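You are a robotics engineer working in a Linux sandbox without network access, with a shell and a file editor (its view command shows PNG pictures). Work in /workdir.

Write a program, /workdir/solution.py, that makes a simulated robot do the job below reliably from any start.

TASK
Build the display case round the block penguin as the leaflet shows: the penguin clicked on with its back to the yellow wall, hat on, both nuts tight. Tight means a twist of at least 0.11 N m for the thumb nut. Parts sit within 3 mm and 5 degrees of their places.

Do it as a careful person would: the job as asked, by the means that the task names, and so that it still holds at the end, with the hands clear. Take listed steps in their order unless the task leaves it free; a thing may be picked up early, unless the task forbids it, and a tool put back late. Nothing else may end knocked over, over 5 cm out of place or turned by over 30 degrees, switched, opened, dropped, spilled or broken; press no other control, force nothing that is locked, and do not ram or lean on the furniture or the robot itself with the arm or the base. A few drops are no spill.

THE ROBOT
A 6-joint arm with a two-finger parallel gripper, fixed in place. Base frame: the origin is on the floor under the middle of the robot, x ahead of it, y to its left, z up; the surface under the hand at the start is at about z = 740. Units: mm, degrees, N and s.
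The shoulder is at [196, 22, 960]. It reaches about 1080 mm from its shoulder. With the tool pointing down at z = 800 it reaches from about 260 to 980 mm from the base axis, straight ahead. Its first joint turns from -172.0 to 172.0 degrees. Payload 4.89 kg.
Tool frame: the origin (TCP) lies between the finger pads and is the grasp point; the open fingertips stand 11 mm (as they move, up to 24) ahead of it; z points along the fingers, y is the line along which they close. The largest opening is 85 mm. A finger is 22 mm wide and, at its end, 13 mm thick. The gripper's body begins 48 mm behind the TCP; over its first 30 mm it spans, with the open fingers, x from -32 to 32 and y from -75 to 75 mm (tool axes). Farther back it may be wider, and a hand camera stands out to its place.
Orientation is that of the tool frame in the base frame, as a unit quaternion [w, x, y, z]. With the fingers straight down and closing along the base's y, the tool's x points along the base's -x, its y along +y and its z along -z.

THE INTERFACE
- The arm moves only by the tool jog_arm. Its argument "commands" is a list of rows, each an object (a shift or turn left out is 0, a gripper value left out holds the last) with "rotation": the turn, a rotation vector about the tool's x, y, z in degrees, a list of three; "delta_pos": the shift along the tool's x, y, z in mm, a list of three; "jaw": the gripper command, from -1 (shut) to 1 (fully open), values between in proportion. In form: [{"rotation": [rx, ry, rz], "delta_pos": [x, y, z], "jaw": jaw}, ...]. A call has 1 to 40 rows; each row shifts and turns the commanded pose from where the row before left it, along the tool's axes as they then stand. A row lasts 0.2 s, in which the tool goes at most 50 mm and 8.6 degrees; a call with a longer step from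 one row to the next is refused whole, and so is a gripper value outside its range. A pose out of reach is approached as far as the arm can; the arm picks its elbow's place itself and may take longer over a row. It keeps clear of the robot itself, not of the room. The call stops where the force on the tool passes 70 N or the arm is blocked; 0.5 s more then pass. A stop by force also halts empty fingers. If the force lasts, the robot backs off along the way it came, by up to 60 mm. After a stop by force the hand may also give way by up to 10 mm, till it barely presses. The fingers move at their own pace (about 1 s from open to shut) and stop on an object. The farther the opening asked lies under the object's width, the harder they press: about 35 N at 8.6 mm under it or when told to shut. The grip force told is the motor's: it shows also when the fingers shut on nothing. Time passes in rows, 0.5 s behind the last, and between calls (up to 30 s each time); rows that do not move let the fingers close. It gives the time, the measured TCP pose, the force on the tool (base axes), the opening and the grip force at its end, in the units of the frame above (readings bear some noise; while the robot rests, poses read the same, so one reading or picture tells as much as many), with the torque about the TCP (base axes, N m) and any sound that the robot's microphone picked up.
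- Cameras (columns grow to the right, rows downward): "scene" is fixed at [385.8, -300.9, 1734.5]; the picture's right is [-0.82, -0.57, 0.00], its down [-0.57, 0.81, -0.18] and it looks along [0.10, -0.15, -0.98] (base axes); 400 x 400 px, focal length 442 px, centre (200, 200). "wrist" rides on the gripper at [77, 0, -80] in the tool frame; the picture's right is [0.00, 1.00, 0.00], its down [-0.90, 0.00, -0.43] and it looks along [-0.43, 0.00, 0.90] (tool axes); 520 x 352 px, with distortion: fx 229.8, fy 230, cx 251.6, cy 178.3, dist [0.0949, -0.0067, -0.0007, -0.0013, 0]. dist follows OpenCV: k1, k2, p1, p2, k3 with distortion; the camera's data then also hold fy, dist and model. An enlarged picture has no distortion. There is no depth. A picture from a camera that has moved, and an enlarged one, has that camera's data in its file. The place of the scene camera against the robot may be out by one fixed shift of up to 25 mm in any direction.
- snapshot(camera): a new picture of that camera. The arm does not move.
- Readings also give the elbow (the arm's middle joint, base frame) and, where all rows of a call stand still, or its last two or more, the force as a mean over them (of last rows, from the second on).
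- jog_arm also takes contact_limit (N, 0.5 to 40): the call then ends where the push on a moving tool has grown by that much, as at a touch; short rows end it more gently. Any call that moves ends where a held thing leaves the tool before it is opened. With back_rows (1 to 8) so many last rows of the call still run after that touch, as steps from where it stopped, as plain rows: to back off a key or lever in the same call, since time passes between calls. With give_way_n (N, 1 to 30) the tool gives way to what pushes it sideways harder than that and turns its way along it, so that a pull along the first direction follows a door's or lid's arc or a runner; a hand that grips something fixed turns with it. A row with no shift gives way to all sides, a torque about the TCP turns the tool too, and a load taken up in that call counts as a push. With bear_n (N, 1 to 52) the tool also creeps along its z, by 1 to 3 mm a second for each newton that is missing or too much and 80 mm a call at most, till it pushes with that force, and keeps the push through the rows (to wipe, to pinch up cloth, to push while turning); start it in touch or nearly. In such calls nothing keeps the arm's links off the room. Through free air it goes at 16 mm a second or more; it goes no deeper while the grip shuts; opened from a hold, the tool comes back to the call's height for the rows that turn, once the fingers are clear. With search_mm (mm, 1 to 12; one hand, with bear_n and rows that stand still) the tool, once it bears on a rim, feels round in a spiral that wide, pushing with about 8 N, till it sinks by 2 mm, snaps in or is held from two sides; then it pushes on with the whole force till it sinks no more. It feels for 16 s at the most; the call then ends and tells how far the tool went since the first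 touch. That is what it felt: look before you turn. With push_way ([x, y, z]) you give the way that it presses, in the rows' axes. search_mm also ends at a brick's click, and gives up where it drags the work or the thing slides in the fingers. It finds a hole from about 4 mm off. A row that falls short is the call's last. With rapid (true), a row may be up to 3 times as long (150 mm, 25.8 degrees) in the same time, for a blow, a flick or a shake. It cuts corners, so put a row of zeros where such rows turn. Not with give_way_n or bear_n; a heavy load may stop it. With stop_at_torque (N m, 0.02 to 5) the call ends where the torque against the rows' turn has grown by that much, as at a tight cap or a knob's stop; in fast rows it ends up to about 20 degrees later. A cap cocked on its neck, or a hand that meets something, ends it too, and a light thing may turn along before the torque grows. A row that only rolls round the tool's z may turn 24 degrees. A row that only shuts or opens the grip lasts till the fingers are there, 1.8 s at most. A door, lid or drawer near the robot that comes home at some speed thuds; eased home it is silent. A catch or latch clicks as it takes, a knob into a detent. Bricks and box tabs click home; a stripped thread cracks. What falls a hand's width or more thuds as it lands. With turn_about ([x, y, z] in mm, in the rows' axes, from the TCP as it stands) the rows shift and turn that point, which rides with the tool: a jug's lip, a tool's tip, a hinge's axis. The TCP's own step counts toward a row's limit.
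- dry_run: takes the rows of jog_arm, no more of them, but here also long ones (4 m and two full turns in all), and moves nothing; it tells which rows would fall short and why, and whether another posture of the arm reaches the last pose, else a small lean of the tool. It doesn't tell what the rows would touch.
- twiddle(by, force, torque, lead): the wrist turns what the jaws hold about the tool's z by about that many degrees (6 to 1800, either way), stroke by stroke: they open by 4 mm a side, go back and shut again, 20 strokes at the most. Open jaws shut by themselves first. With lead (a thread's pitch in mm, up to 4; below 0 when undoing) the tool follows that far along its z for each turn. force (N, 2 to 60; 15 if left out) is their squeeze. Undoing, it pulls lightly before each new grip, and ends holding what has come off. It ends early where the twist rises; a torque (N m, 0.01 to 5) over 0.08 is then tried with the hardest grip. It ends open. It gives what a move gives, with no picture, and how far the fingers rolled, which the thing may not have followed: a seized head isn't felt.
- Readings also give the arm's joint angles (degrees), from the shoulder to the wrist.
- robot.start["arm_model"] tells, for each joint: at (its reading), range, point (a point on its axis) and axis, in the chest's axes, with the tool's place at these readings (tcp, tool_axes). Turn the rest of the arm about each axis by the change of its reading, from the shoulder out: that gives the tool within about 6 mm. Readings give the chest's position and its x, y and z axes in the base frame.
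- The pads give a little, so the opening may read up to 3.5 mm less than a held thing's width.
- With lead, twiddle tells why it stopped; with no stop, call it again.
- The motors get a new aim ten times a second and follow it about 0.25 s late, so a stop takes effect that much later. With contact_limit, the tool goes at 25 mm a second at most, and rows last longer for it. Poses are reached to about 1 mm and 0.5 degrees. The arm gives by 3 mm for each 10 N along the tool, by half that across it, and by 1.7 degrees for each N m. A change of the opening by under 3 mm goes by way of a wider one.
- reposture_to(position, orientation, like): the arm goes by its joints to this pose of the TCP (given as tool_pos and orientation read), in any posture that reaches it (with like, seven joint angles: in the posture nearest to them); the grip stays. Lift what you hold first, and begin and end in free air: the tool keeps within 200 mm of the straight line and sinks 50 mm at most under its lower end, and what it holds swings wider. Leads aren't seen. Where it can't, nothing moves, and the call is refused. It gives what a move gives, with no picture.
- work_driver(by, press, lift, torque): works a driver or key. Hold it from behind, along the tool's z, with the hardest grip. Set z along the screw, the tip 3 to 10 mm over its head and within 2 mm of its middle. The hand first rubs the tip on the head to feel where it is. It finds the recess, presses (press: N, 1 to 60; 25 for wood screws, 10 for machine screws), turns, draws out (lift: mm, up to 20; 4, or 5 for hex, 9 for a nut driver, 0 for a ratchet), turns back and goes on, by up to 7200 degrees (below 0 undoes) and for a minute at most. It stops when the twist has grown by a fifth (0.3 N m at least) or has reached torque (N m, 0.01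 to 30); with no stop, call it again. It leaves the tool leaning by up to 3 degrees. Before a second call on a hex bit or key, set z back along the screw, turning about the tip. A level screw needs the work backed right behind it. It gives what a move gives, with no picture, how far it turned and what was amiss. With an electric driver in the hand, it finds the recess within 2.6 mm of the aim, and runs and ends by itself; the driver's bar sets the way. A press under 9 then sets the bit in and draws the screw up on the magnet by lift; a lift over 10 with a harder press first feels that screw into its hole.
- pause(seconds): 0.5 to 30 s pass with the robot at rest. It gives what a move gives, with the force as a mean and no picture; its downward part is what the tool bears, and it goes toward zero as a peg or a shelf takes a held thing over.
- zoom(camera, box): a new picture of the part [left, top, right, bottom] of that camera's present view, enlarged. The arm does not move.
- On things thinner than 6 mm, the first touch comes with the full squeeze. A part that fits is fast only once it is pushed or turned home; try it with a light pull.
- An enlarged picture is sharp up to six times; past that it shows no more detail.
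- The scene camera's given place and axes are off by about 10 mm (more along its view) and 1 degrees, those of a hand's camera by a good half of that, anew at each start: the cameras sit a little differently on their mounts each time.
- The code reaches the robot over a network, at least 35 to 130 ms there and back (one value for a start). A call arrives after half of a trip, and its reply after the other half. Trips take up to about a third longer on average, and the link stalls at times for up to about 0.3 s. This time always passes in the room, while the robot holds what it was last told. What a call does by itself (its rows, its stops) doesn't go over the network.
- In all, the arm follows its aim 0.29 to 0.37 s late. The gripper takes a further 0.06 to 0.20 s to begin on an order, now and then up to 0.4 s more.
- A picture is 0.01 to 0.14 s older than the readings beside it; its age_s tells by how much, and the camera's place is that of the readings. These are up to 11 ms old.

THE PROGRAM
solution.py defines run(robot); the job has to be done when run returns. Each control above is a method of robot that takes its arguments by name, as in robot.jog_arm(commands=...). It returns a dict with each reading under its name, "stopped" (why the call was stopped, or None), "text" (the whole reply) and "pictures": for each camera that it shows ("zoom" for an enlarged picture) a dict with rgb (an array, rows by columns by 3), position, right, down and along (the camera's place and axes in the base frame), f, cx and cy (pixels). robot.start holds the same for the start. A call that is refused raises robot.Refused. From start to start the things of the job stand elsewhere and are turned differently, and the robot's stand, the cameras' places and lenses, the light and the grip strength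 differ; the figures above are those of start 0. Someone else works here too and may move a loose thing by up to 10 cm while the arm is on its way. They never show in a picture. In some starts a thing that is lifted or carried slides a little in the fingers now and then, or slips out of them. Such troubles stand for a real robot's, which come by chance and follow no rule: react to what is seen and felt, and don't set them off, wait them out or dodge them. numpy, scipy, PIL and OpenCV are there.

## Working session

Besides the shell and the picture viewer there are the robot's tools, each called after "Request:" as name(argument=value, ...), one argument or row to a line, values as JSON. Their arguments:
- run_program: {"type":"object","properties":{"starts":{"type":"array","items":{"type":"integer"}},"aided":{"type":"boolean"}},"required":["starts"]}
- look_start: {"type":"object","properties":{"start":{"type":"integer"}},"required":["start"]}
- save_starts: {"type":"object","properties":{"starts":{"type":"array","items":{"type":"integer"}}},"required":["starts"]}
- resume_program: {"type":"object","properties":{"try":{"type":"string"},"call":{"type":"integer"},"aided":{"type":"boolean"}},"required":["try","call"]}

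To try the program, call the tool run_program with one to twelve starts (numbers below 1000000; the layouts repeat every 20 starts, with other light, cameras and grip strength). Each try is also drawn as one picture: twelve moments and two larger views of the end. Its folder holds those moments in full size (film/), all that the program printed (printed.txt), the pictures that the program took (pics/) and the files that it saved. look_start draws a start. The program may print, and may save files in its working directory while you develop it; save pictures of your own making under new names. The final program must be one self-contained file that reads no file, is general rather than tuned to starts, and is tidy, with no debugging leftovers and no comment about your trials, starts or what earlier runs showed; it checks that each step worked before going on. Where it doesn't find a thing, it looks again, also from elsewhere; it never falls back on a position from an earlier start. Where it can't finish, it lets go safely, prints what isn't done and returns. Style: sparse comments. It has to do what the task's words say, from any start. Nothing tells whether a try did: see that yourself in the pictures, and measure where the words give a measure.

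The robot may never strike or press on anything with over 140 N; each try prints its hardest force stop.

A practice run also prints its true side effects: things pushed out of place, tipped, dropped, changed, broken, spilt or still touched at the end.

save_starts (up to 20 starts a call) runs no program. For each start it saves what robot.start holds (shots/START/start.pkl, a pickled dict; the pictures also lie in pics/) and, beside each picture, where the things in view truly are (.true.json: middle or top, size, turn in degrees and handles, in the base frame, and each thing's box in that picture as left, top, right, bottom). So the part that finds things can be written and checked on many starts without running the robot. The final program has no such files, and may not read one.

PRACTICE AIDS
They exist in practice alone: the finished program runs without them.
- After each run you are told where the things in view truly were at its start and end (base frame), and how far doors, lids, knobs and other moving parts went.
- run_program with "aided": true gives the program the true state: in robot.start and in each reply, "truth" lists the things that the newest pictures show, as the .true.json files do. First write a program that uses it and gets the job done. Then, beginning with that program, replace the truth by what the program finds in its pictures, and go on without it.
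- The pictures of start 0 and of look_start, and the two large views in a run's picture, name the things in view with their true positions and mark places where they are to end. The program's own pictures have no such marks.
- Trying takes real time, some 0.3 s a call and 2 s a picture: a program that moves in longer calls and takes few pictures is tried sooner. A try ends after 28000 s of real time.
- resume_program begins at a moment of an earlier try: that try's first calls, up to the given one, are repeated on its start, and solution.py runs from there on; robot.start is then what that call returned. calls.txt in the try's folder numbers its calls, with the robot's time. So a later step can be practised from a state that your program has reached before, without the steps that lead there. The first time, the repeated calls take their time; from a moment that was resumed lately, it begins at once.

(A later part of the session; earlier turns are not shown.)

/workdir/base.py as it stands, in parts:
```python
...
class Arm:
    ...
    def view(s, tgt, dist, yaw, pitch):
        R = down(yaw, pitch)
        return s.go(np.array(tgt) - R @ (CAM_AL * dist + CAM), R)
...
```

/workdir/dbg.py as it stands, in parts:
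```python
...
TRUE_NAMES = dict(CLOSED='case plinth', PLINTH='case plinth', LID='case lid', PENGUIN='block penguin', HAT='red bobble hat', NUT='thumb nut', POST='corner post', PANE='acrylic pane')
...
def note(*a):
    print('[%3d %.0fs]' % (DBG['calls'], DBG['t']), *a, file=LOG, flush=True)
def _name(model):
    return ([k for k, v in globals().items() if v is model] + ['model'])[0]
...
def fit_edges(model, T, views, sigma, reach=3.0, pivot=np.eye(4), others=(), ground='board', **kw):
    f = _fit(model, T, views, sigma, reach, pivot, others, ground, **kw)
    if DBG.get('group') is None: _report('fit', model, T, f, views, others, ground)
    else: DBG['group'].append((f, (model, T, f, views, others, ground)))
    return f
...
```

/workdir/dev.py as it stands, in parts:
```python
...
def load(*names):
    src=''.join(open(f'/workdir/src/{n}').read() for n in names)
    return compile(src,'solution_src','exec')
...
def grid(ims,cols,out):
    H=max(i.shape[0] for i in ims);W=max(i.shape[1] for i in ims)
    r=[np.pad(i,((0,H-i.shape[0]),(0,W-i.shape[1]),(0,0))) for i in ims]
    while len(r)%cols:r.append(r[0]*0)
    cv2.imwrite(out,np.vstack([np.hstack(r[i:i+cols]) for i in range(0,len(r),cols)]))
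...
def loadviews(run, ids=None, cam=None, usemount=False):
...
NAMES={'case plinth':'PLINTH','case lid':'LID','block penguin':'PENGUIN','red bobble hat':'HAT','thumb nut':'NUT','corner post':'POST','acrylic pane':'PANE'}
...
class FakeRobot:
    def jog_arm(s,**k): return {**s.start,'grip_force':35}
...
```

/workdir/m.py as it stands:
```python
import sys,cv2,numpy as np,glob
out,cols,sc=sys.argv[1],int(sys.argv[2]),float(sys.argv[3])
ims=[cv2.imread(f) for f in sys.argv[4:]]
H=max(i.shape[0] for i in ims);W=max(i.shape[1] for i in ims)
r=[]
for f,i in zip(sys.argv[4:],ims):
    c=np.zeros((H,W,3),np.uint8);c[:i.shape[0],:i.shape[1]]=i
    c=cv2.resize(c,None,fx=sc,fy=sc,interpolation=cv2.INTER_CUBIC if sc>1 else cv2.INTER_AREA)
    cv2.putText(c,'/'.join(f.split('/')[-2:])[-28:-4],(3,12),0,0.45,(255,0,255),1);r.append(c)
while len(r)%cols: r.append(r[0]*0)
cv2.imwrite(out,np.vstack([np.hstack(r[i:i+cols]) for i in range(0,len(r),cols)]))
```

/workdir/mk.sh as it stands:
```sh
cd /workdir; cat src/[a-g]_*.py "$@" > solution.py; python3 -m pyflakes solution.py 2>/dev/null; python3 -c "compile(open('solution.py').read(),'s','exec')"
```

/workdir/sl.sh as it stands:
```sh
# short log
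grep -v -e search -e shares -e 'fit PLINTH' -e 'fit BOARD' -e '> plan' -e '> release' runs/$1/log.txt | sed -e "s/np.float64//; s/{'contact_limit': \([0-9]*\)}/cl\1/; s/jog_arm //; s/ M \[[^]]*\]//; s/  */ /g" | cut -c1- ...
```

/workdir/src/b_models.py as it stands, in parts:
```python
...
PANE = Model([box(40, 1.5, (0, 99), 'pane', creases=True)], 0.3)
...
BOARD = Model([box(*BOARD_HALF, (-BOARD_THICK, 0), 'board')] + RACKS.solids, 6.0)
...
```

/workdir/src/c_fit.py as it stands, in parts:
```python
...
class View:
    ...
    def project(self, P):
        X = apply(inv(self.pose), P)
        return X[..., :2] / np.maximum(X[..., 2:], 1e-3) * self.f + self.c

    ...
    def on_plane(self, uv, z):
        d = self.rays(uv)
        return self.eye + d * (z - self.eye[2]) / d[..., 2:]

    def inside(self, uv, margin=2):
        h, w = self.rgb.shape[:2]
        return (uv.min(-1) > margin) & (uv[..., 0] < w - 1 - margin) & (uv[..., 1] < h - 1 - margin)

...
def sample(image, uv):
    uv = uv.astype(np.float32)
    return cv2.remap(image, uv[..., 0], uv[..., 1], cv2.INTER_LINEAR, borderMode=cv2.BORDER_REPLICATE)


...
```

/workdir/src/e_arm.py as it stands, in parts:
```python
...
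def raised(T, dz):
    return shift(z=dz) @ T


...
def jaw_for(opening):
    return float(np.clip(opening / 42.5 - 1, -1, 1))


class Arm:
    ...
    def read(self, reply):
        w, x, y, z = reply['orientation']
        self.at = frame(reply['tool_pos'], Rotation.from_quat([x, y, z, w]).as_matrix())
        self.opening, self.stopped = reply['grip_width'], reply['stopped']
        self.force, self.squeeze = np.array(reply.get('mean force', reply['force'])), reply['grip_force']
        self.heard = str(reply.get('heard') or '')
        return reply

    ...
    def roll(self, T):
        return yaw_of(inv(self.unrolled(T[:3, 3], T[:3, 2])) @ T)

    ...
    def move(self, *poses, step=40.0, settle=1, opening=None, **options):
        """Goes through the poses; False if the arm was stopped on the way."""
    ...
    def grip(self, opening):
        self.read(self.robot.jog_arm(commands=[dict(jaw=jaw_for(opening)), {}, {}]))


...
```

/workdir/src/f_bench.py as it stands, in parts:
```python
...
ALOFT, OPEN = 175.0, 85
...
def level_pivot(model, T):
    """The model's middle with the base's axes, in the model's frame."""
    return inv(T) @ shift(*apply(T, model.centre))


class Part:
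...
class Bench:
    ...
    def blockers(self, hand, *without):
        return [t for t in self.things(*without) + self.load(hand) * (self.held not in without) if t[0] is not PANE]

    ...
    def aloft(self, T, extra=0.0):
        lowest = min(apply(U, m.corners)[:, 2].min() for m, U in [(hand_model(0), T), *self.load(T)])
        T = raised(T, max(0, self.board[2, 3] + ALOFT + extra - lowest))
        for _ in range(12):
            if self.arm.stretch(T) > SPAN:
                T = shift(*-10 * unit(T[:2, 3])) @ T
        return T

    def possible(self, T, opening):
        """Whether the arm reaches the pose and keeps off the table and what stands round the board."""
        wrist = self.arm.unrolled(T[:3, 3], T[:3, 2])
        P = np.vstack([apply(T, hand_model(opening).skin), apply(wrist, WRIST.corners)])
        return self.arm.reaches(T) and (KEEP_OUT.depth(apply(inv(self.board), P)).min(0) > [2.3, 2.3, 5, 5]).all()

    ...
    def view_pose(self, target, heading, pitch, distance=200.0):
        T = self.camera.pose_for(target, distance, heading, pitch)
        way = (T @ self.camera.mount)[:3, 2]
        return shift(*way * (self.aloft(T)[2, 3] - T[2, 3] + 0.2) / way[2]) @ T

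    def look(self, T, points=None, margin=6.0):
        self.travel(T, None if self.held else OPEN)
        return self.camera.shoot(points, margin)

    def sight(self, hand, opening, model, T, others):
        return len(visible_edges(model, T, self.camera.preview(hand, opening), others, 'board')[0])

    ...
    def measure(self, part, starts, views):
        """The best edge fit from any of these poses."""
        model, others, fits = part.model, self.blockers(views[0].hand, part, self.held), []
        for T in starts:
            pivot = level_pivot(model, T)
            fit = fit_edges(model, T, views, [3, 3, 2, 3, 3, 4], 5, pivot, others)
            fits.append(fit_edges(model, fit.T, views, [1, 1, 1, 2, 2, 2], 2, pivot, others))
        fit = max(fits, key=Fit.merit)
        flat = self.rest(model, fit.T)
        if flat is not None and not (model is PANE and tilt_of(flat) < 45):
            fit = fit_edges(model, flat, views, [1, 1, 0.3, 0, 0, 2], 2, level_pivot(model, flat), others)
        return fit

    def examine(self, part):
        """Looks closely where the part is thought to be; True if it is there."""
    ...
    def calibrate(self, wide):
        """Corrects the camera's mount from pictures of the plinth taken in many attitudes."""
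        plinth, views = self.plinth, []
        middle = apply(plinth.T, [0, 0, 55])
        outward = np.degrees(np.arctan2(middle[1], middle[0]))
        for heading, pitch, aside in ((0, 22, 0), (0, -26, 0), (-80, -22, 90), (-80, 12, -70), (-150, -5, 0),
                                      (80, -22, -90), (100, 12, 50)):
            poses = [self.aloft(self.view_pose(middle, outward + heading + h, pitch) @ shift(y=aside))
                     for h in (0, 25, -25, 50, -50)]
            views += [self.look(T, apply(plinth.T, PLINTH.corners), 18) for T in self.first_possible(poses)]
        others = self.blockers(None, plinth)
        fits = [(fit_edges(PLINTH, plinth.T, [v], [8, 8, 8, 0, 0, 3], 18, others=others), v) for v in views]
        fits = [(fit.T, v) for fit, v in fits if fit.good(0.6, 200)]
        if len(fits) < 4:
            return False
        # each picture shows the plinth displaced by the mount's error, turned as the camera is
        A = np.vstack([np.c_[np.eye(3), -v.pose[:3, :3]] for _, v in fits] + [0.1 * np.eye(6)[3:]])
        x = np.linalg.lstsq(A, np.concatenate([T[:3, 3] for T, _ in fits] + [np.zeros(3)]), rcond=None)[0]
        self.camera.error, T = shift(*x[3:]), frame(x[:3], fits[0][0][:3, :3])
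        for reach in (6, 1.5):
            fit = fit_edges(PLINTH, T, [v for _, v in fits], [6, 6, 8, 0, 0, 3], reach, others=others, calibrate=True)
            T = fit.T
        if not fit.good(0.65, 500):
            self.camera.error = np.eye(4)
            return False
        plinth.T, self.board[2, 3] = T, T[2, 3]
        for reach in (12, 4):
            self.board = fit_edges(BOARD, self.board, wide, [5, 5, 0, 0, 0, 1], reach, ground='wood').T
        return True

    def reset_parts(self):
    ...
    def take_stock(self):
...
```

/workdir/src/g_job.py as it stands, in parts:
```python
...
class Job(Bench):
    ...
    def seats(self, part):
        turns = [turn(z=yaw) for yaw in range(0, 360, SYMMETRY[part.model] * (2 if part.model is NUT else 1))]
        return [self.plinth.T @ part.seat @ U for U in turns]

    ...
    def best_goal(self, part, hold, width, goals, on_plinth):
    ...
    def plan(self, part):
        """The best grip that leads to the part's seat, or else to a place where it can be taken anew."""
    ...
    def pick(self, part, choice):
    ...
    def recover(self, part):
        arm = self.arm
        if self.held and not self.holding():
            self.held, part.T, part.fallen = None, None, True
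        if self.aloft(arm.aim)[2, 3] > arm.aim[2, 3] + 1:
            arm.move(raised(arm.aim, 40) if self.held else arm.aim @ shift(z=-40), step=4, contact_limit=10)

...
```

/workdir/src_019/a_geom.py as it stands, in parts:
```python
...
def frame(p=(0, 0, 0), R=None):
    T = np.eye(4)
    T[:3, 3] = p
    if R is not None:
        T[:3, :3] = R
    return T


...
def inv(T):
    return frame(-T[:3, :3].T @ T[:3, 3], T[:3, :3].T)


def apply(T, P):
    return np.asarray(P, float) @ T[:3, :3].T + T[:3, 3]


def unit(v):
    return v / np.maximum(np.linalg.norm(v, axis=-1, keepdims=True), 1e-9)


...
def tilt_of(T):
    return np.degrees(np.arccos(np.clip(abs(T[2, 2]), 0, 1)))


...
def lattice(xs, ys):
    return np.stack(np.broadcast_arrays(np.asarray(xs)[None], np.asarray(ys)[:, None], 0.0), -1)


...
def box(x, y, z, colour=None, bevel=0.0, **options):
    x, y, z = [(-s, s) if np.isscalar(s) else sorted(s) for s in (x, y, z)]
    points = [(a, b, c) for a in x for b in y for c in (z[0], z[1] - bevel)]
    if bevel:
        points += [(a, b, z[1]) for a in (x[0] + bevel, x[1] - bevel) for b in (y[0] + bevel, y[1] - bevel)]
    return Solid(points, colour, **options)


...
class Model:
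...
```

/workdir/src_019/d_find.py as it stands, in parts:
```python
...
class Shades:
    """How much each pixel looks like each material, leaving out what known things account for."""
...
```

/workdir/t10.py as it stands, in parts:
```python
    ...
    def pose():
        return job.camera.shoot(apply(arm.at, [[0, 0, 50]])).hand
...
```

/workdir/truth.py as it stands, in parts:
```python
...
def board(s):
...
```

```bash
cd /workdir && sh sl.sh 022_start33 200 | awk '/pick left post/{p=1} p' | grep -v -e ' plinth \[' -e ' lid \[' -e ' nut \[' | head -24; grep -e 'fit BOARD' runs/022_start30/log.txt | cut -c1-170; python3 m.py v/a.png 3 0.6 runs/022_start33/f037_POST.jpg runs/022_start33/f038_POST.jpg runs/022_start30/f013_BOARD.jpg runs/022_start30/f040_POST.jpg runs/022_start30/f043_POST.jpg runs/022_start30/f066_POST.jpg
```

```text
[100 247s] > pick left post
[102 253s] {} -> None [415.1, -506.0, 946.5] F [0.2, -0.22, 0.0] w 36.2 0.1 
[104 257s] f035 fit POST v [30] 0.93 n200 d [-0. -0.1 -0. 0. 0. -0. ] at [ 415.1 -506.6 747. ] yaw -136.4 tilt 0.0 ERR [-0.9 0.4 -1. ] low -1.0 yaw -0 tilt 0
[106 263s] {} -> None [415.9, -506.0, 836.6] F [0.2, -0.03, 0.29] w 18.0 33.9 
[107 263s] f036 fit POST v [31] 0.95 n159 d [-0.1 0.1 -0. 0.3 0. 0.2] at [ 415.2 -506.8 746.7] yaw -136.4 tilt 0.2 ERR [ 0.1 0.2 -1.3] low -1.3 yaw -0 tilt 0
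[108 266s] > insert left post
[110 271s] {} -> stopped in row 9: the held thing left the tool; the commanded pose is now the measured one [518.7, -404.8, 1011.0] F [0.5, 0.0, 0.0] w 0.0 27.1 {'heard': 'thud'}
[110 271s] < FAILED insert stopped in row 9: the held thing left the tool; the commanded pose is now the measured one
[110 271s] > recover left post
[112 275s] {} -> None [803.4, -310.6, 999.9] F [0.3, 0.33, 0.88] w 85.3 0.1 
[119 283s] > survey left post
[119 283s] < survey cpu 7.5
[119 283s] > examine left post
[125 298s] f037 measure POST v [35, 36] 0.45 n264 d [-0.8 -1.6 4.1 0.7 0.9 -2. ] at [ 460.8 -456.4 752.1] yaw -23.6 tilt 89.3 ERR [-16.3 -36.2 -46.5] low -6.4 yaw 0 tilt 0
[125 298s] f038 measure POST v [35, 36] 0.48 n292 d [ 6.9 -4.9 6.5 -82. 47.4 49.5] at [ 464.3 -465. 746.9] yaw 38.4 tilt 0.0 ERR [ 7.3 1. -1.1] low -1.1 yaw -28 tilt 0
[125 298s] < examine cpu 7.0
[134 317s] > survey left post
[134 317s] < survey cpu 9.1
[134 317s] > examine left post
[140 334s] f039 measure POST v [40, 41] 0.11 n67 d [-7.6 -1. -1.1 0. 3.3 -0. ] at [ 231.5 -535.8 747.7] yaw 130.7 tilt 90.0 ERR [-95.6 51.8 -50.3] low -9.2 yaw -3 tilt 0
[140 334s] f040 measure POST v [40, 41] 0.41 n207 d [ 88.8 -1.3 36.3 20.8 -82.9 -25.2] at [ 201.1 -444.8 746.4] yaw 45.2 tilt 88.6 ERR [-127.9 75.5 -50.4] low -13.8 yaw 1 tilt 0
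[140 334s] < examine cpu 7.4
[150 365s] > survey left post
[150 365s] < survey cpu 7.1
[ 12 17s] f001 fit BOARD v [2, 3, 4] 0.78 n558 d [ 5.8 -2.   1.8 -0.   0.  -0. ] at [ 511.8 -533.8  749.8] yaw -135.0 tilt 0.0 
[ 12 17s] f002 fit BOARD v [2, 3, 4] 0.78 n563 d [ 0. -0.  0. -0.  0. -0.] at [ 511.8 -533.8  749.8] yaw -135.0 tilt 0.0 
[ 33 63s] f012 fit BOARD v [2, 3, 4] 0.40 n257 d [ 3.9  0.4  0.   0.  -0.   0. ] at [ 509.4 -536.9  746.5] yaw -135.0 tilt 0.0 
[ 33 63s] f013 fit BOARD v [2, 3, 4] 0.39 n253 d [ 0.  0. -0.  0. -0.  0.] at [ 509.4 -536.9  746.5] yaw -135.0 tilt 0.0 
```

View /workdir/v/a.png

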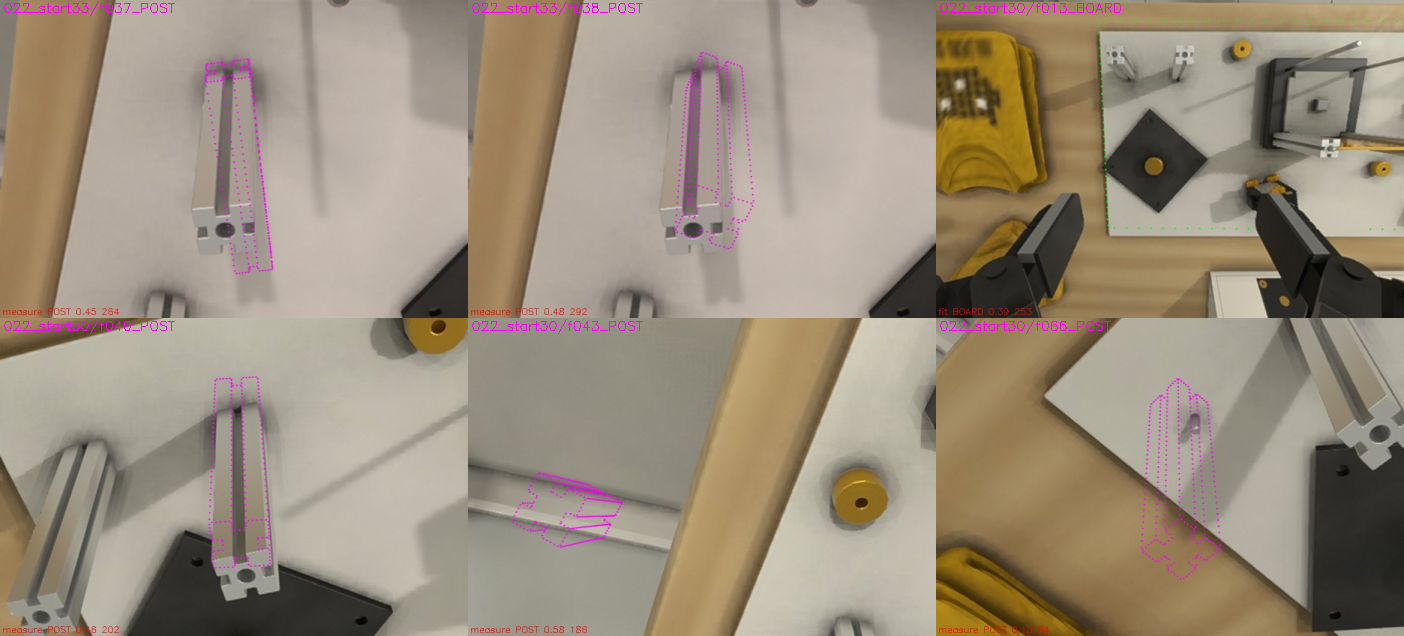

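```bash
cd /workdir && python3 - <<'EOF'
def sub(f,a,b):
    s=open(f).read(); assert s.count(a)==1,(f,a,s.count(a)); open(f,'w').write(s.replace(a,b))
sub('src/f_bench.py','''        plinth.T, self.board[2, 3] = T, T[2, 3]
        for reach in (12, 4):
            self.board = fit_edges(BOARD, self.board, wide, [5, 5, 0, 0, 0, 1], reach, ground='wood').T
        return True
''','''        plinth.T, view = T, wide[len(wide) // 2]
        self.board[:3, 3] = view.on_plane(view.camera.blank_project(view, self.board[:3, 3]), T[2, 3])
        for reach in (15, 4):
            self.board = fit_edges(BOARD, self.board, wide, [6, 6, 0, 0, 0, 1], reach, ground='wood').T
        return True
'''.replace("        plinth.T, view = T, wide[len(wide) // 2]\n        self.board[:3, 3] = view.on_plane(view.camera.blank_project(view, self.board[:3, 3]), T[2, 3])\n",
"        plinth.T, self.board[:3, 3] = T, wide[0].on_plane(board_pixel, T[2, 3])\n"))
sub('src/f_bench.py','''        plinth, views = self.plinth, []
''','''        plinth, views, board_pixel = self.plinth, [], wide[0].project(self.board[:3, 3])
''')
sub('src/f_bench.py','''        if flat is not None and not (model is PANE and tilt_of(flat) < 45):
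            fit = fit_edges(model, flat, views, [1, 1, 0.3, 0, 0, 2], 2, level_pivot(model, flat), others)
        return fit
''','''        if flat is not None and not (model is PANE and tilt_of(flat) < 45):
            fit = fit_edges(model, flat, views, [1, 1, 0.3, 0, 0, 2], 2, level_pivot(model, flat), others)
        return fit
''')
EOF
grep -n 'left pane' -A6 runs/022_start32/log.txt | grep -e measure -e 'fit PANE' | head -3 | cut -c1-200;  grep -e 'held thing' -B3 runs/022_start34/log.txt | cut -c1-150 | head -4; python3 m.py v/a.png 2 0.8 runs/022_start32/f060_PANE.jpg runs/022_start35/f058_PANE.jpg
```

```text
166-[175 419s] f060 measure PANE v [48, 49] 0.81 n251 d [-0.2 -0.8 -3.2 -2.6  0.  -0. ] at [ 657.6 -260.3  743.2] yaw -134.6 tilt 2.6 ERR [ 0.2  0.1 -4.4] low -4.9 yaw 0 tilt 2
171-[179 429s] f061 fit PANE v [50] 0.70 n132 d [ 0.8 -0.1 -0.   0.   0.  -0.5] at [ 657.  -260.8  743.2] yaw -135.1 tilt 2.6 ERR [-0.5 -0.4 -4.4] low -4.9 yaw -0 tilt 2
173-[182 434s] f062 fit PANE v [51] 0.84 n81 d [ 0.4  0.4  0.   0.1  0.  -0.4] at [ 655.6 -261.3  743.4] yaw -135.4 tilt 2.4 ERR [-0.9 -0.7 -5.1] low -4.7 yaw -0 tilt 2
[ 78 206s]     jog_arm {} -> None [540.0, -353.5, 772.6] F [0.05, -0.11, 0.06] M [0.01, 0.0, 0.0] w 31.8 22.2 
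[ 79 206s] f029 fit HAT v [24] 0.66 n123 d [-0.8 -0.4 -0.  -0.   0.   0.1] at [ 538.8 -355.5  746.3] yaw 40.7 tilt 0.3 ERR [ 0.8 -0.5 -1.7] low -1.9 y
[ 80 209s] > insert hat
[ 82 214s]     jog_arm {} -> stopped in row 11: the held thing left the tool; the commanded pose is now the measured one [508.3, -434.8, 946.5] F [0.3
```

View /workdir/v/a.png

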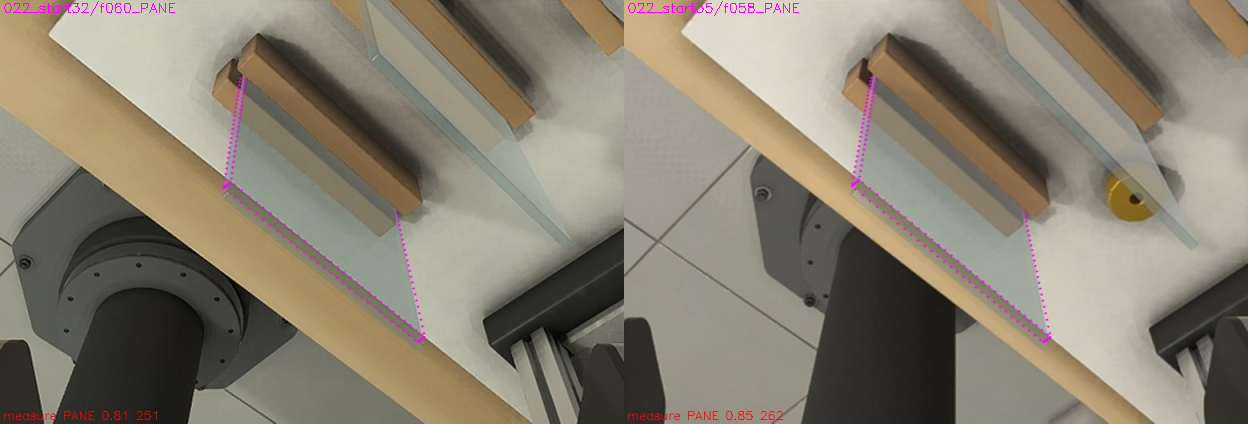

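```bash
cd /workdir && cat > t11.py <<'EOF'

REGION = Model([box(60, 60, (0, 18), 'metal', creases=True)], 6)
def _run(robot):
    job = Job(robot); arm = job.arm
    job.take_stock()
    rng = np.random.default_rng(int(abs(job.plinth.T[0, 3]) * 10))
    for k in (4, 5, 6, 2, 3, 8, 9, 1, 0, 7):
        part = job.parts[k]
        try:
            if not job.examine(part): continue
            job.pick(part, job.plan(part))
            put = job.best_goal(part, job.hold, job.width, job.seats(part), True)
            goal = raised(put.what, part.entry + 28) @ inv(job.hold)
            up, over = job.aloft(arm.aim), job.aloft(goal)
            arm.move(up, step=20, settle=0)
            rows = arm.rows(up, over, 40); n = int(rng.integers(0, len(rows)))
            rows = rows[:n + 3] + [{}] * 3
            rows[max(n - 2, 0)]['jaw'] = jaw_for(job.width + 6)
            arm.read(robot.jog_arm(commands=rows)); arm.aim = arm.at.copy()
            at = arm.at @ job.hold; old = part.T
            job.held = None
            way = old[:3, 3] - at[:3, 3]; way[2] = 0
            part.T = None
            dummy = Part('x', REGION); dummy.T = frame(np.r_[(at[:3, 3] + unit(way) * min(50, np.linalg.norm(way)))[:2], job.board[2, 3]])
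            pts = apply(dummy.T, box(110, 110, (0, 60)).points)
            poses = [job.view_pose(dummy.T[:3, 3], h, p) for h in range(0, 360, 30) for p in (-14, 6)]
            poses = [U for U in poses if job.possible(U, OPEN)]
            seen = np.array([job.sight(U, OPEN, REGION, dummy.T, job.blockers(U)) for U in poses], float); views = []
            while len(views) < 3 and poses:
                rolls = np.array([abs(arm.roll(U) - arm.roll(arm.aim)) for U in poses])
                views.append(job.look(poses[np.argmax(seen * (1 - rolls / 900))], pts, 0))
                other = [(U @ job.camera.mount)[:3, 2] @ views[-1].pose[:3, 2] < 0.9 for U in poses]
                poses, seen = list(itertools.compress(poses, other)), seen[other]
            ts = [t for v in views for t in v.truth if t['name'] == TRUE_NAMES[_name(part.model)]]
            note('DROP', part.name, [v.id for v in views], dummy.T[:2, 3].round(), 'stop', at[:3, 3].round(), {(*map(float, t['centre']), t['yaw'], t['tilt']) for t in ts})
            pickle.dump(dict(name=part.name, model=_name(part.model), ids=[v.id for v in views], middle=dummy.T, board=job.board, white=job.white, parts={p.name: (p.T, p.placed) for p in (job.plinth, *job.parts)}), open('d%03d.pkl' % views[0].id, 'wb'))
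        except Failed as e:
            note('FAILED', e); job.recover(part)
            if job.held: arm.grip(85); job.held = None
EOF
sh mk.sh dbg.py t11.py
```

```text
(no output)
```

Request:
run_program(
  starts=[3,4,5,8],
  aided=true,
)

```text
start 3: the program ran to its end; ended at 527 s after 270 calls; force stops 0; side effects: case lid was dropped, not set down; case post1 was dropped, not set down; case penguin was dropped, not set down; case post2 was dropped, not set down; picture: runs/023_start3/film.png
truly, at the start (base frame, mm): case plinth middle [637.0, -474.0, 815.0], turned 93.0 degrees; corner post middle [365.0, -496.0, 798.0], turned -135.0 degrees; corner post middle [315.0, -546.0, 798.0], turned -135.0 degrees; acrylic pane middle [636.0, -216.0, 797.0], turned -135.0 degrees; acrylic pane middle [675.0, -256.0, 797.0], turned -135.0 degrees; acrylic pane middle [714.0, -295.0, 797.0], turned -135.0 degrees; case lid middle [427.0, -658.0, 761.0], turned 147.0 degrees; block penguin middle [540.0, -577.0, 786.0], turned 126.0 degrees; red bobble hat middle [452.0, -448.0, 760.0], turned -132.0 degrees; thumb nut middle [500.0, -302.0, 755.0], turned -59.0 degrees; thumb nut middle [424.0, -396.0, 755.0], turned 48.0 degrees; case work board middle [570.0, -434.0, 754.0], turned -135.0 degrees
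truly, at the end (base frame, mm): case plinth middle [637.0, -474.0, 815.0], turned 93.0 degrees; corner post middle [477.0, -502.0, 798.0], turned -123.0 degrees; corner post middle [383.0, -553.0, 757.0], turned 132.0 degrees; acrylic pane middle [607.0, -328.0, 749.0], turned 41.0 degrees; acrylic pane middle [609.0, -355.0, 752.0], turned -64.0 degrees; acrylic pane middle [722.0, -379.0, 760.0], turned 132.0 degrees; case lid middle [442.0, -642.0, 761.0], turned 145.0 degrees; block penguin middle [623.0, -567.0, 786.0], turned 18.0 degrees; red bobble hat middle [445.0, -443.0, 760.0], turned -128.0 degrees; thumb nut middle [510.0, -311.0, 755.0], turned -65.0 degrees; thumb nut middle [472.0, -461.0, 755.0], turned -175.0 degrees; case leaflet middle [781.0, -632.0, 873.0], turned -138.0 degrees; case work board middle [570.0, -434.0, 754.0], turned -135.0 degrees; crumpled yellow t-shirt middle [390.0, -938.0, 773.0]; folded yellow t-shirt middle [188.0, -760.0, 771.0], turned -134.0 degrees; folded yellow t-shirt middle [197.0, -764.0, 750.0], turned -136.0 degrees
cpu 86 wall 542 pics 77

start 4: the program ran to its end; ended at 546 s after 269 calls; force stops 0; side effects: case lid was dropped, not set down; case post1 was dropped, not set down; case post2 was dropped, not set down; case penguin was dropped, not set down; picture: runs/023_start4/film.png
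truly, at the start (base frame, mm): case plinth middle [477.0, -371.0, 815.0], turned -69.0 degrees; corner post middle [284.0, -515.0, 798.0], turned -135.0 degrees; corner post middle [235.0, -564.0, 798.0], turned -135.0 degrees; acrylic pane middle [555.0, -234.0, 797.0], turned -135.0 degrees; acrylic pane middle [594.0, -273.0, 797.0], turned -135.0 degrees; acrylic pane middle [633.0, -312.0, 797.0], turned -135.0 degrees; case lid middle [454.0, -619.0, 761.0], turned 32.0 degrees; block penguin middle [352.0, -490.0, 786.0], turned -67.0 degrees; red bobble hat middle [709.0, -317.0, 760.0], turned -135.0 degrees; thumb nut middle [594.0, -474.0, 755.0], turned -137.0 degrees; thumb nut middle [710.0, -438.0, 755.0], turned -4.0 degrees; black two-by-four brick middle [839.0, 98.0, 746.0], turned -135.0 degrees; black two-by-four brick middle [883.0, 7.0, 746.0], turned -133.0 degrees; black two-by-four brick middle [876.0, 63.0, 746.0], turned 43.0 degrees
truly, at the end (base frame, mm): case plinth middle [477.0, -371.0, 815.0], turned -69.0 degrees; corner post middle [361.0, -420.0, 798.0], turned -98.0 degrees; corner post middle [357.0, -551.0, 757.0], turned -124.0 degrees; acrylic pane middle [457.0, -244.0, 747.0], turned -88.0 degrees; acrylic pane middle [579.0, -295.0, 769.0], turned -135.0 degrees; acrylic pane middle [461.0, -377.0, 781.0], turned -140.0 degrees; case lid middle [481.0, -573.0, 761.0], turned 56.0 degrees; block penguin middle [359.0, -485.0, 786.0], turned -67.0 degrees; red bobble hat middle [683.0, -409.0, 764.0], turned -6.0 degrees; thumb nut middle [515.0, -498.0, 755.0], turned -135.0 degrees; thumb nut middle [631.0, -379.0, 755.0], turned 24.0 degrees; case work board middle [490.0, -452.0, 754.0], turned -135.0 degrees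; case leaflet middle [657.0, -687.0, 873.0], turned -138.0 degrees
cpu 83 wall 555 pics 77

start 5: the program ran to its end; ended at 555 s after 270 calls; force stops 0; side effects: case post2 was dropped, not set down; case post1 was dropped, not set down; case penguin was dropped, not set down; picture: runs/023_start5/film.png
truly, at the start (base frame, mm): case plinth middle [410.0, -269.0, 815.0], turned 107.0 degrees; corner post middle [276.0, -348.0, 798.0], turned -136.0 degrees; corner post middle [225.0, -396.0, 798.0], turned -136.0 degrees; acrylic pane middle [552.0, -73.0, 797.0], turned -136.0 degrees; acrylic pane middle [590.0, -113.0, 797.0], turned -136.0 degrees; acrylic pane middle [628.0, -153.0, 797.0], turned -136.0 degrees; case lid middle [372.0, -528.0, 761.0], turned 83.0 degrees; block penguin middle [488.0, -434.0, 786.0], turned 69.0 degrees; red bobble hat middle [592.0, -289.0, 760.0], turned -42.0 degrees; thumb nut middle [678.0, -252.0, 755.0], turned 56.0 degrees; thumb nut middle [466.0, -136.0, 755.0], turned 157.0 degrees; case work board middle [482.0, -289.0, 754.0], turned -136.0 degrees
truly, at the end (base frame, mm): case plinth middle [410.0, -269.0, 815.0], turned 107.0 degrees; corner post middle [338.0, -350.0, 757.0], turned -147.0 degrees; corner post middle [292.0, -338.0, 772.0], turned 142.0 degrees; acrylic pane middle [576.0, -97.0, 810.0], turned -136.0 degrees; acrylic pane middle [591.0, -114.0, 797.0], turned -136.0 degrees; acrylic pane middle [601.0, -173.0, 797.0], turned -136.0 degrees; case lid middle [403.0, -314.0, 890.0], turned -47.0 degrees; block penguin middle [481.0, -414.0, 786.0], turned 77.0 degrees; red bobble hat middle [579.0, -288.0, 760.0], turned -42.0 degrees; thumb nut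 middle [664.0, -256.0, 755.0], turned 44.0 degrees; thumb nut middle [458.0, -155.0, 755.0], turned 146.0 degrees; case work board middle [482.0, -289.0, 754.0], turned -136.0 degrees; case leaflet middle [694.0, -486.0, 873.0], turned -134.0 degrees
cpu 87 wall 568 pics 77

start 8: the program ran to its end; ended at 544 s after 269 calls; force stops 0; side effects: case lid was dropped, not set down; case post2 was dropped, not set down; case post1 was dropped, not set down; case penguin was dropped, not set down; picture: runs/023_start8/film.png
truly, at the start (base frame, mm): case plinth middle [434.0, -372.0, 815.0], turned -30.0 degrees; corner post middle [284.0, -489.0, 798.0], turned -138.0 degrees; corner post middle [232.0, -537.0, 798.0], turned -138.0 degrees; acrylic pane middle [566.0, -220.0, 797.0], turned -138.0 degrees; acrylic pane middle [603.0, -261.0, 797.0], turned -138.0 degrees; acrylic pane middle [640.0, -301.0, 797.0], turned -138.0 degrees; case lid middle [285.0, -615.0, 761.0], turned 47.0 degrees; block penguin middle [379.0, -687.0, 786.0], turned 149.0 degrees; red bobble hat middle [709.0, -301.0, 760.0], turned -30.0 degrees; thumb nut middle [484.0, -566.0, 755.0], turned 136.0 degrees; thumb nut middle [627.0, -392.0, 755.0], turned -130.0 degrees; black two-by-four brick middle [839.0, 98.0, 746.0], turned -135.0 degrees
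truly, at the end (base frame, mm): case plinth middle [397.0, -413.0, 815.0], turned -11.0 degrees; corner post middle [293.0, -478.0, 798.0], turned -125.0 degrees; corner post middle [248.0, -487.0, 757.0], turned -114.0 degrees; acrylic pane middle [569.0, -212.0, 797.0], turned -138.0 degrees; acrylic pane middle [478.0, -305.0, 749.0], turned -126.0 degrees; acrylic pane middle [598.0, -274.0, 769.0], turned -138.0 degrees; case lid middle [305.0, -583.0, 761.0], turned 23.0 degrees; block penguin middle [379.0, -687.0, 786.0], turned 154.0 degrees; red bobble hat middle [765.0, -427.0, 756.0], turned -110.0 degrees; thumb nut middle [387.0, -575.0, 755.0], turned 128.0 degrees; thumb nut middle [408.0, -494.0, 755.0], turned -161.0 degrees; case work board middle [492.0, -435.0, 754.0], turned -138.0 degrees; case leaflet middle [622.0, -738.0, 873.0], turned -137.0 degrees
cpu 85 wall 560 pics 77
```

```bash
cd /workdir && python3 - <<'EOF'
from dev import *
import os
TN={v:k for k,v in NAMES.items()}
ims=[]
for run in sorted(glob.glob('runs/023*')):
    for f in sorted(glob.glob(run+'/d*.pkl')):
        d=pickle.load(open(f,'rb'));vs=loadviews(os.path.basename(run),d['ids'],usemount=True)
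        if d['model'] in('PANE','POST') or (d['model']=='LID' and '5' in run[-1]) or (d['model']=='HAT' and run[-1] in '48'):
            im=vs[0].rgb[:,:,::-1].astype(np.uint8).copy();im=cv2.resize(im,None,fx=.62,fy=.62,interpolation=cv2.INTER_AREA)
            cv2.putText(im,'%s %d %s'%(run[-6:],d['ids'][0],d['name']),(3,12),0,.45,(255,0,255),1);ims.append(im)
grid(ims,5,'v/a.png')
EOF
```

```text
(no output)
```

View /workdir/v/a.png

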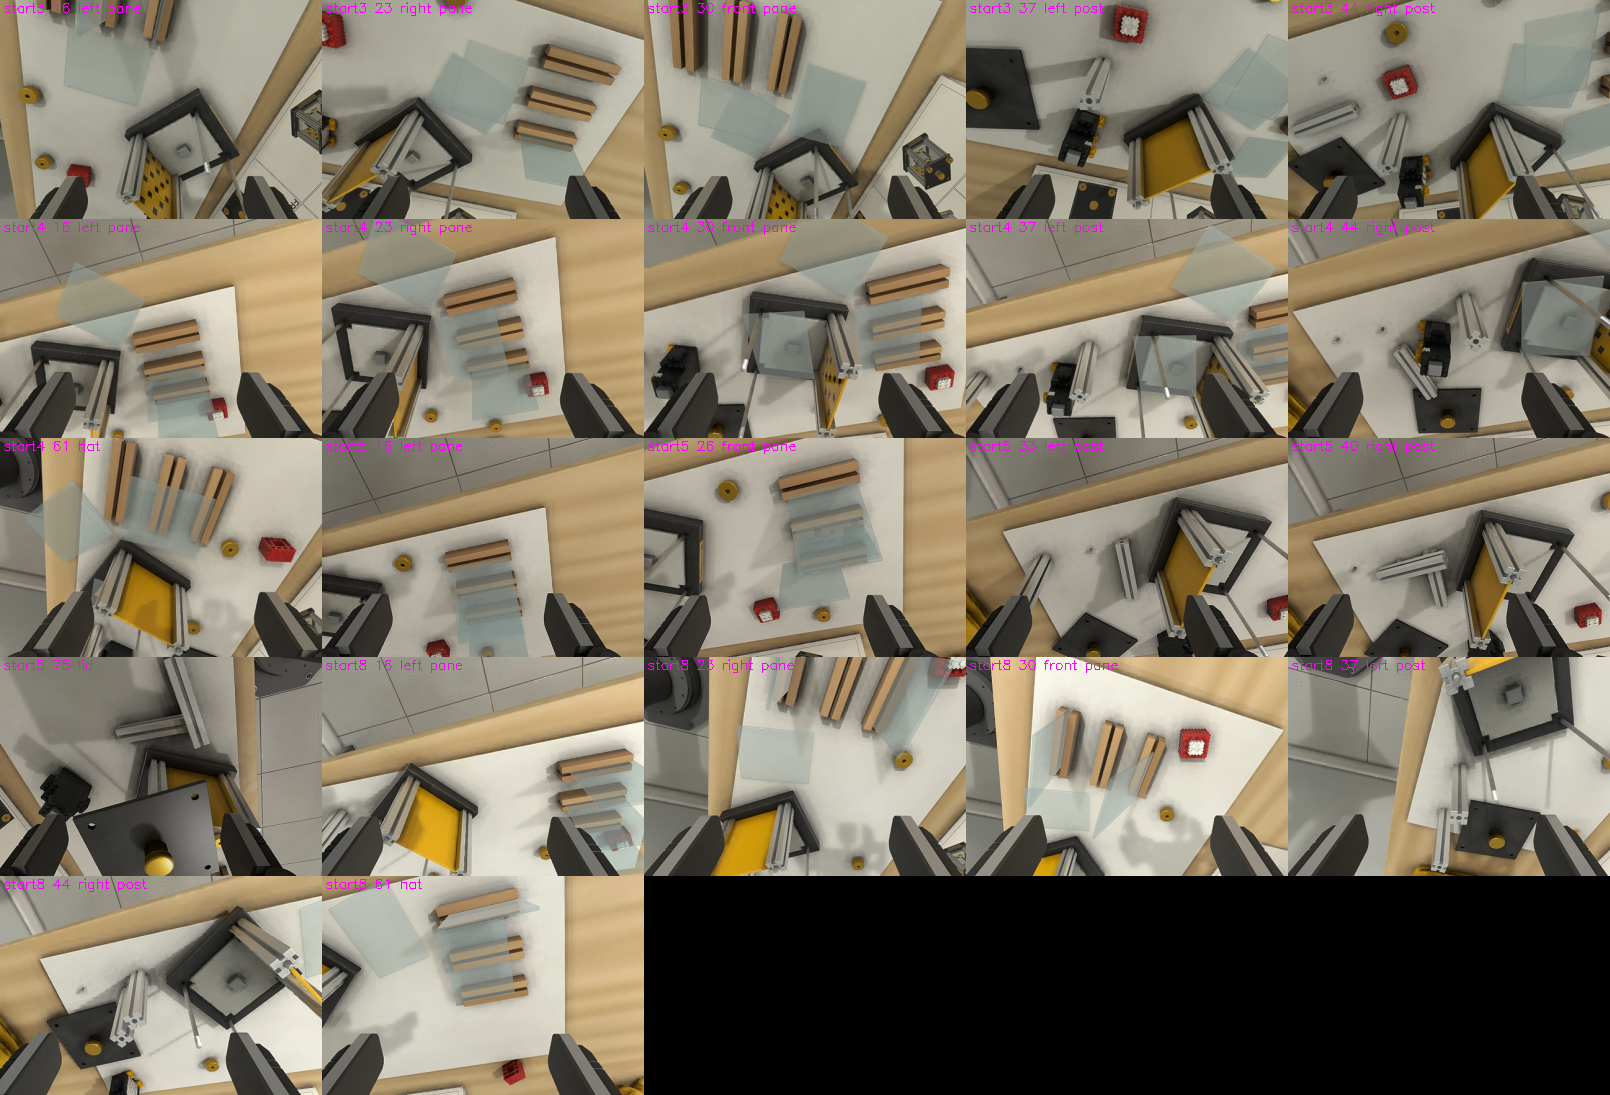

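```bash
cd /workdir && python3 - <<'EOF'
from dev import *
import os
ims=[]
for run,i in (('023_start3',30),('023_start4',23),('023_start5',40),('023_start8',23)):
    d=pickle.load(open(f'runs/{run}/d{i:03d}.pkl','rb'));v=loadviews(run,d['ids'][:1],usemount=True)[0]
    s=Shades(v,d['white'])
    c=v.smooth/d['white'];level=c.max(2)+.03
    warm=(c[...,0]-c[...,2])/level; red=(c[...,0]-c[...,1])/level
    g=c.mean(2);g=np.log(g+.05);gx,gy=cv2.Sobel(g,cv2.CV_32F,1,0)/8,cv2.Sobel(g,cv2.CV_32F,0,1)/8
    z=gx+1j*gy;m=np.abs(z);z=z*z/(m*m+.02**2);k=9
    e=np.abs(cv2.blur(z.real,(k,k))+1j*cv2.blur(z.imag,(k,k)))
    row=[v.rgb[:,:,::-1].astype(np.uint8)]+[cv2.cvtColor((np.clip(x,0,1)*255).astype(np.uint8),cv2.COLOR_GRAY2BGR) for x in (s.maps[6],.5-red*4,e)]
    ims+=[cv2.resize(x,None,fx=.7,fy=.7,interpolation=cv2.INTER_AREA) for x in row]
grid(ims,4,'v/a.png')
EOF
```

```text
(no output)
```

View /workdir/v/a.png

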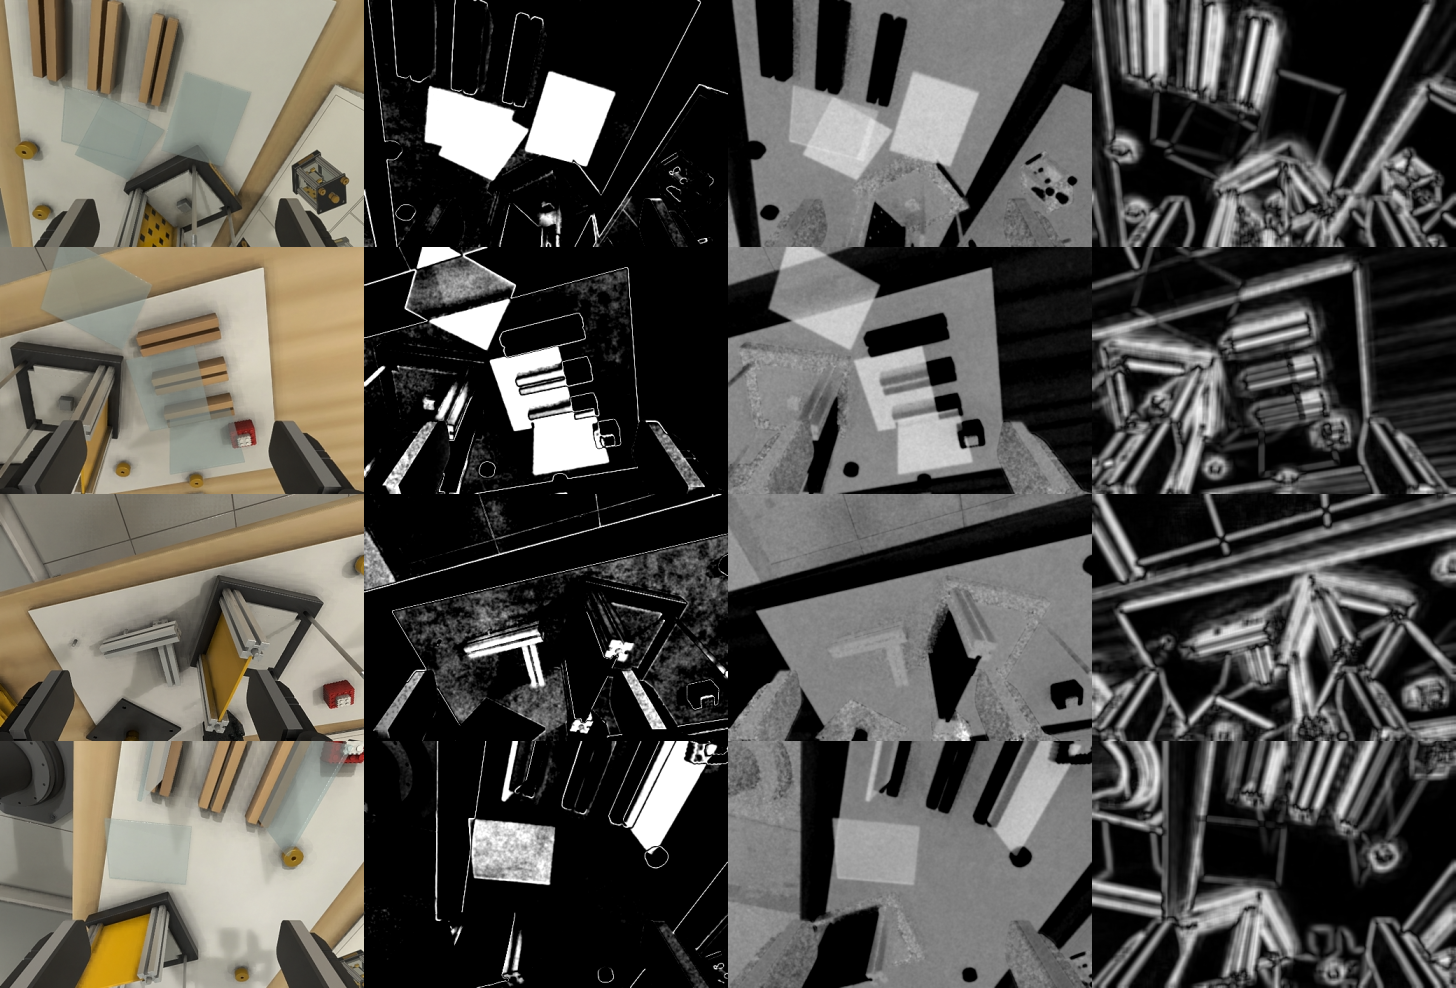

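```bash
cd /workdir && python3 - <<'EOF'
from dev import *
def show(run,i,pts):
    d=pickle.load(open(f'runs/{run}/d{i:03d}.pkl','rb'));v=loadviews(run,d['ids'][:1],usemount=True)[0]
    for n,(x,y) in pts.items():
        x,y=int(x/.7),int(y/.7);c=v.smooth[y-1:y+2,x-1:x+2].reshape(-1,3).mean(0)/d['white'];l=c.max()+.03
        print(run[-6:],n.ljust(12),'level %.2f warm %.3f red %.3f'%(l,(c[0]-c[2])/l,(c[0]-c[1])/l))
show('023_start4',23,{'pane/board':(110,85),'pane/wood':(90,40),'pane/wood2':(70,50),'pane/rack':(175,128),'pane/rack2':(175,162),'wood':(300,100),'rack':(190,75),'board':(240,60),'shadow':(205,100),'floor':(85,150)})
show('023_start8',23,{'pane/board':(150,110),'board':(200,150),'wood':(80,100),'pane/rack':(310,40),'pane2':(290,100),'shadow':(250,200)})
show('023_start5',40,{'post':(130,142),'post2':(160,175),'board':(100,190),'shadow':(120,175),'wood':(100,70)})
show('023_start3',30,{'pane/board':(220,110),'board':(230,30),'wood':(330,60),'rack':(100,30)})
for run in sorted(glob.glob('runs/022*')+glob.glob('runs/023*')):
    r=run.split('/')[-1];s=pickle.load(open(sorted(glob.glob(run+'/s0[1-9]*.pkl'))[1],'rb'));o=[]
    for v in loadviews(r,[2,3,12,13,21,22],usemount=True):
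        P=apply(s['board'],lattice(range(-280,281,10),range(-140,141,10)));uv=v.project(P);c=np.median(sample(v.smooth,uv)[v.inside(uv)],axis=0)/s['white']
        o.append('%.2f/%+.3f/%+.3f'%(c.max(),(c[0]-c[2])/c.max(),(c[0]-c[1])/c.max()))
    print(r[-7:],*o)
EOF
```

```text
start4 pane/board   level 1.15 warm -0.096 red -0.077
start4 pane/wood    level 1.02 warm 0.081 red 0.003
start4 pane/wood2   level 1.03 warm 0.066 red -0.004
start4 pane/rack    level 0.95 warm 0.071 red 0.013
start4 pane/rack2   level 0.84 warm -0.015 red -0.027
start4 wood         level 1.41 warm 0.297 red 0.111
start4 rack         level 0.82 warm 0.344 red 0.173
start4 board        level 1.46 warm -0.012 red -0.010
start4 shadow       level 1.08 warm 0.008 red -0.002
start4 floor        level 0.99 warm 0.122 red 0.047
start8 pane/board   level 0.99 warm -0.039 red -0.035
start8 board        level 1.06 warm 0.008 red -0.003
start8 wood         level 1.02 warm 0.303 red 0.123
start8 pane/rack    level 0.90 warm -0.071 red -0.063
start8 pane2        level 0.80 warm -0.074 red -0.061
start8 shadow       level 0.90 warm 0.016 red -0.001
start5 post         level 0.71 warm -0.023 red -0.005
start5 post2        level 0.59 warm -0.005 red -0.002
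start5 board        level 1.13 warm -0.014 red -0.005
start5 shadow       level 1.09 warm -0.010 red -0.001
start5 wood         level 0.77 warm 0.166 red 0.074
start3 pane/board   level 1.07 warm -0.088 red -0.074
start3 board        level 1.26 warm -0.002 red -0.002
start3 wood         level 1.06 warm 0.356 red 0.141
start3 rack         level 0.86 warm 0.384 red 0.172
start30 1.07/-0.003/-0.012 1.02/-0.004/-0.011 1.00/-0.033/-0.020 1.07/-0.018/-0.014 0.95/+0.034/+0.010 1.24/-0.029/-0.024
start31 1.00/+0.005/+0.009 0.95/-0.005/+0.004 0.97/-0.035/-0.015 1.01/-0.031/-0.010 0.75/+0.018/+0.008 0.95/-0.015/-0.009
start32 1.02/-0.009/-0.015 1.19/-0.020/-0.018 0.96/-0.004/-0.010 1.00/-0.005/-0.018 1.08/+0.016/+0.001 1.27/-0.000/+0.006
start33 1.03/+0.002/+0.003 1.22/-0.012/-0.007 1.27/-0.004/-0.008 1.21/-0.018/-0.006 1.09/+0.049/+0.056 1.12/-0.011/-0.005
start34 1.03/+0.010/+0.002 0.97/+0.005/+0.004 1.09/+0.006/+0.004 0.97/+0.013/+0.009 1.01/+0.009/-0.001 0.94/+0.012/+0.003
start35 0.98/+0.003/+0.003 0.97/-0.004/-0.002 0.81/-0.008/-0.015 1.01/+0.004/+0.006 1.06/-0.004/+0.008 1.08/+0.006/+0.013
_start3 0.98/+0.003/-0.000 0.96/-0.000/+0.000 1.00/+0.063/+0.065 0.95/-0.033/-0.031 0.90/+0.078/+0.028 0.68/+0.149/+0.013
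_start4 1.09/+0.032/+0.025 1.20/+0.006/+0.003 1.11/+0.058/+0.037 0.98/+0.066/+0.033 0.97/+0.130/+0.079 0.89/+0.216/+0.039
_start5 1.04/-0.006/-0.001 1.05/-0.003/+0.006 0.95/+0.057/+0.051 0.94/-0.028/-0.021 0.90/+0.045/+0.016 1.07/-0.021/-0.010
_start8 0.95/+0.027/+0.023 0.98/+0.007/-0.001 0.95/+0.094/+0.070 0.90/+0.018/+0.016 0.75/+0.077/+0.035 0.80/+0.144/+0.052
```

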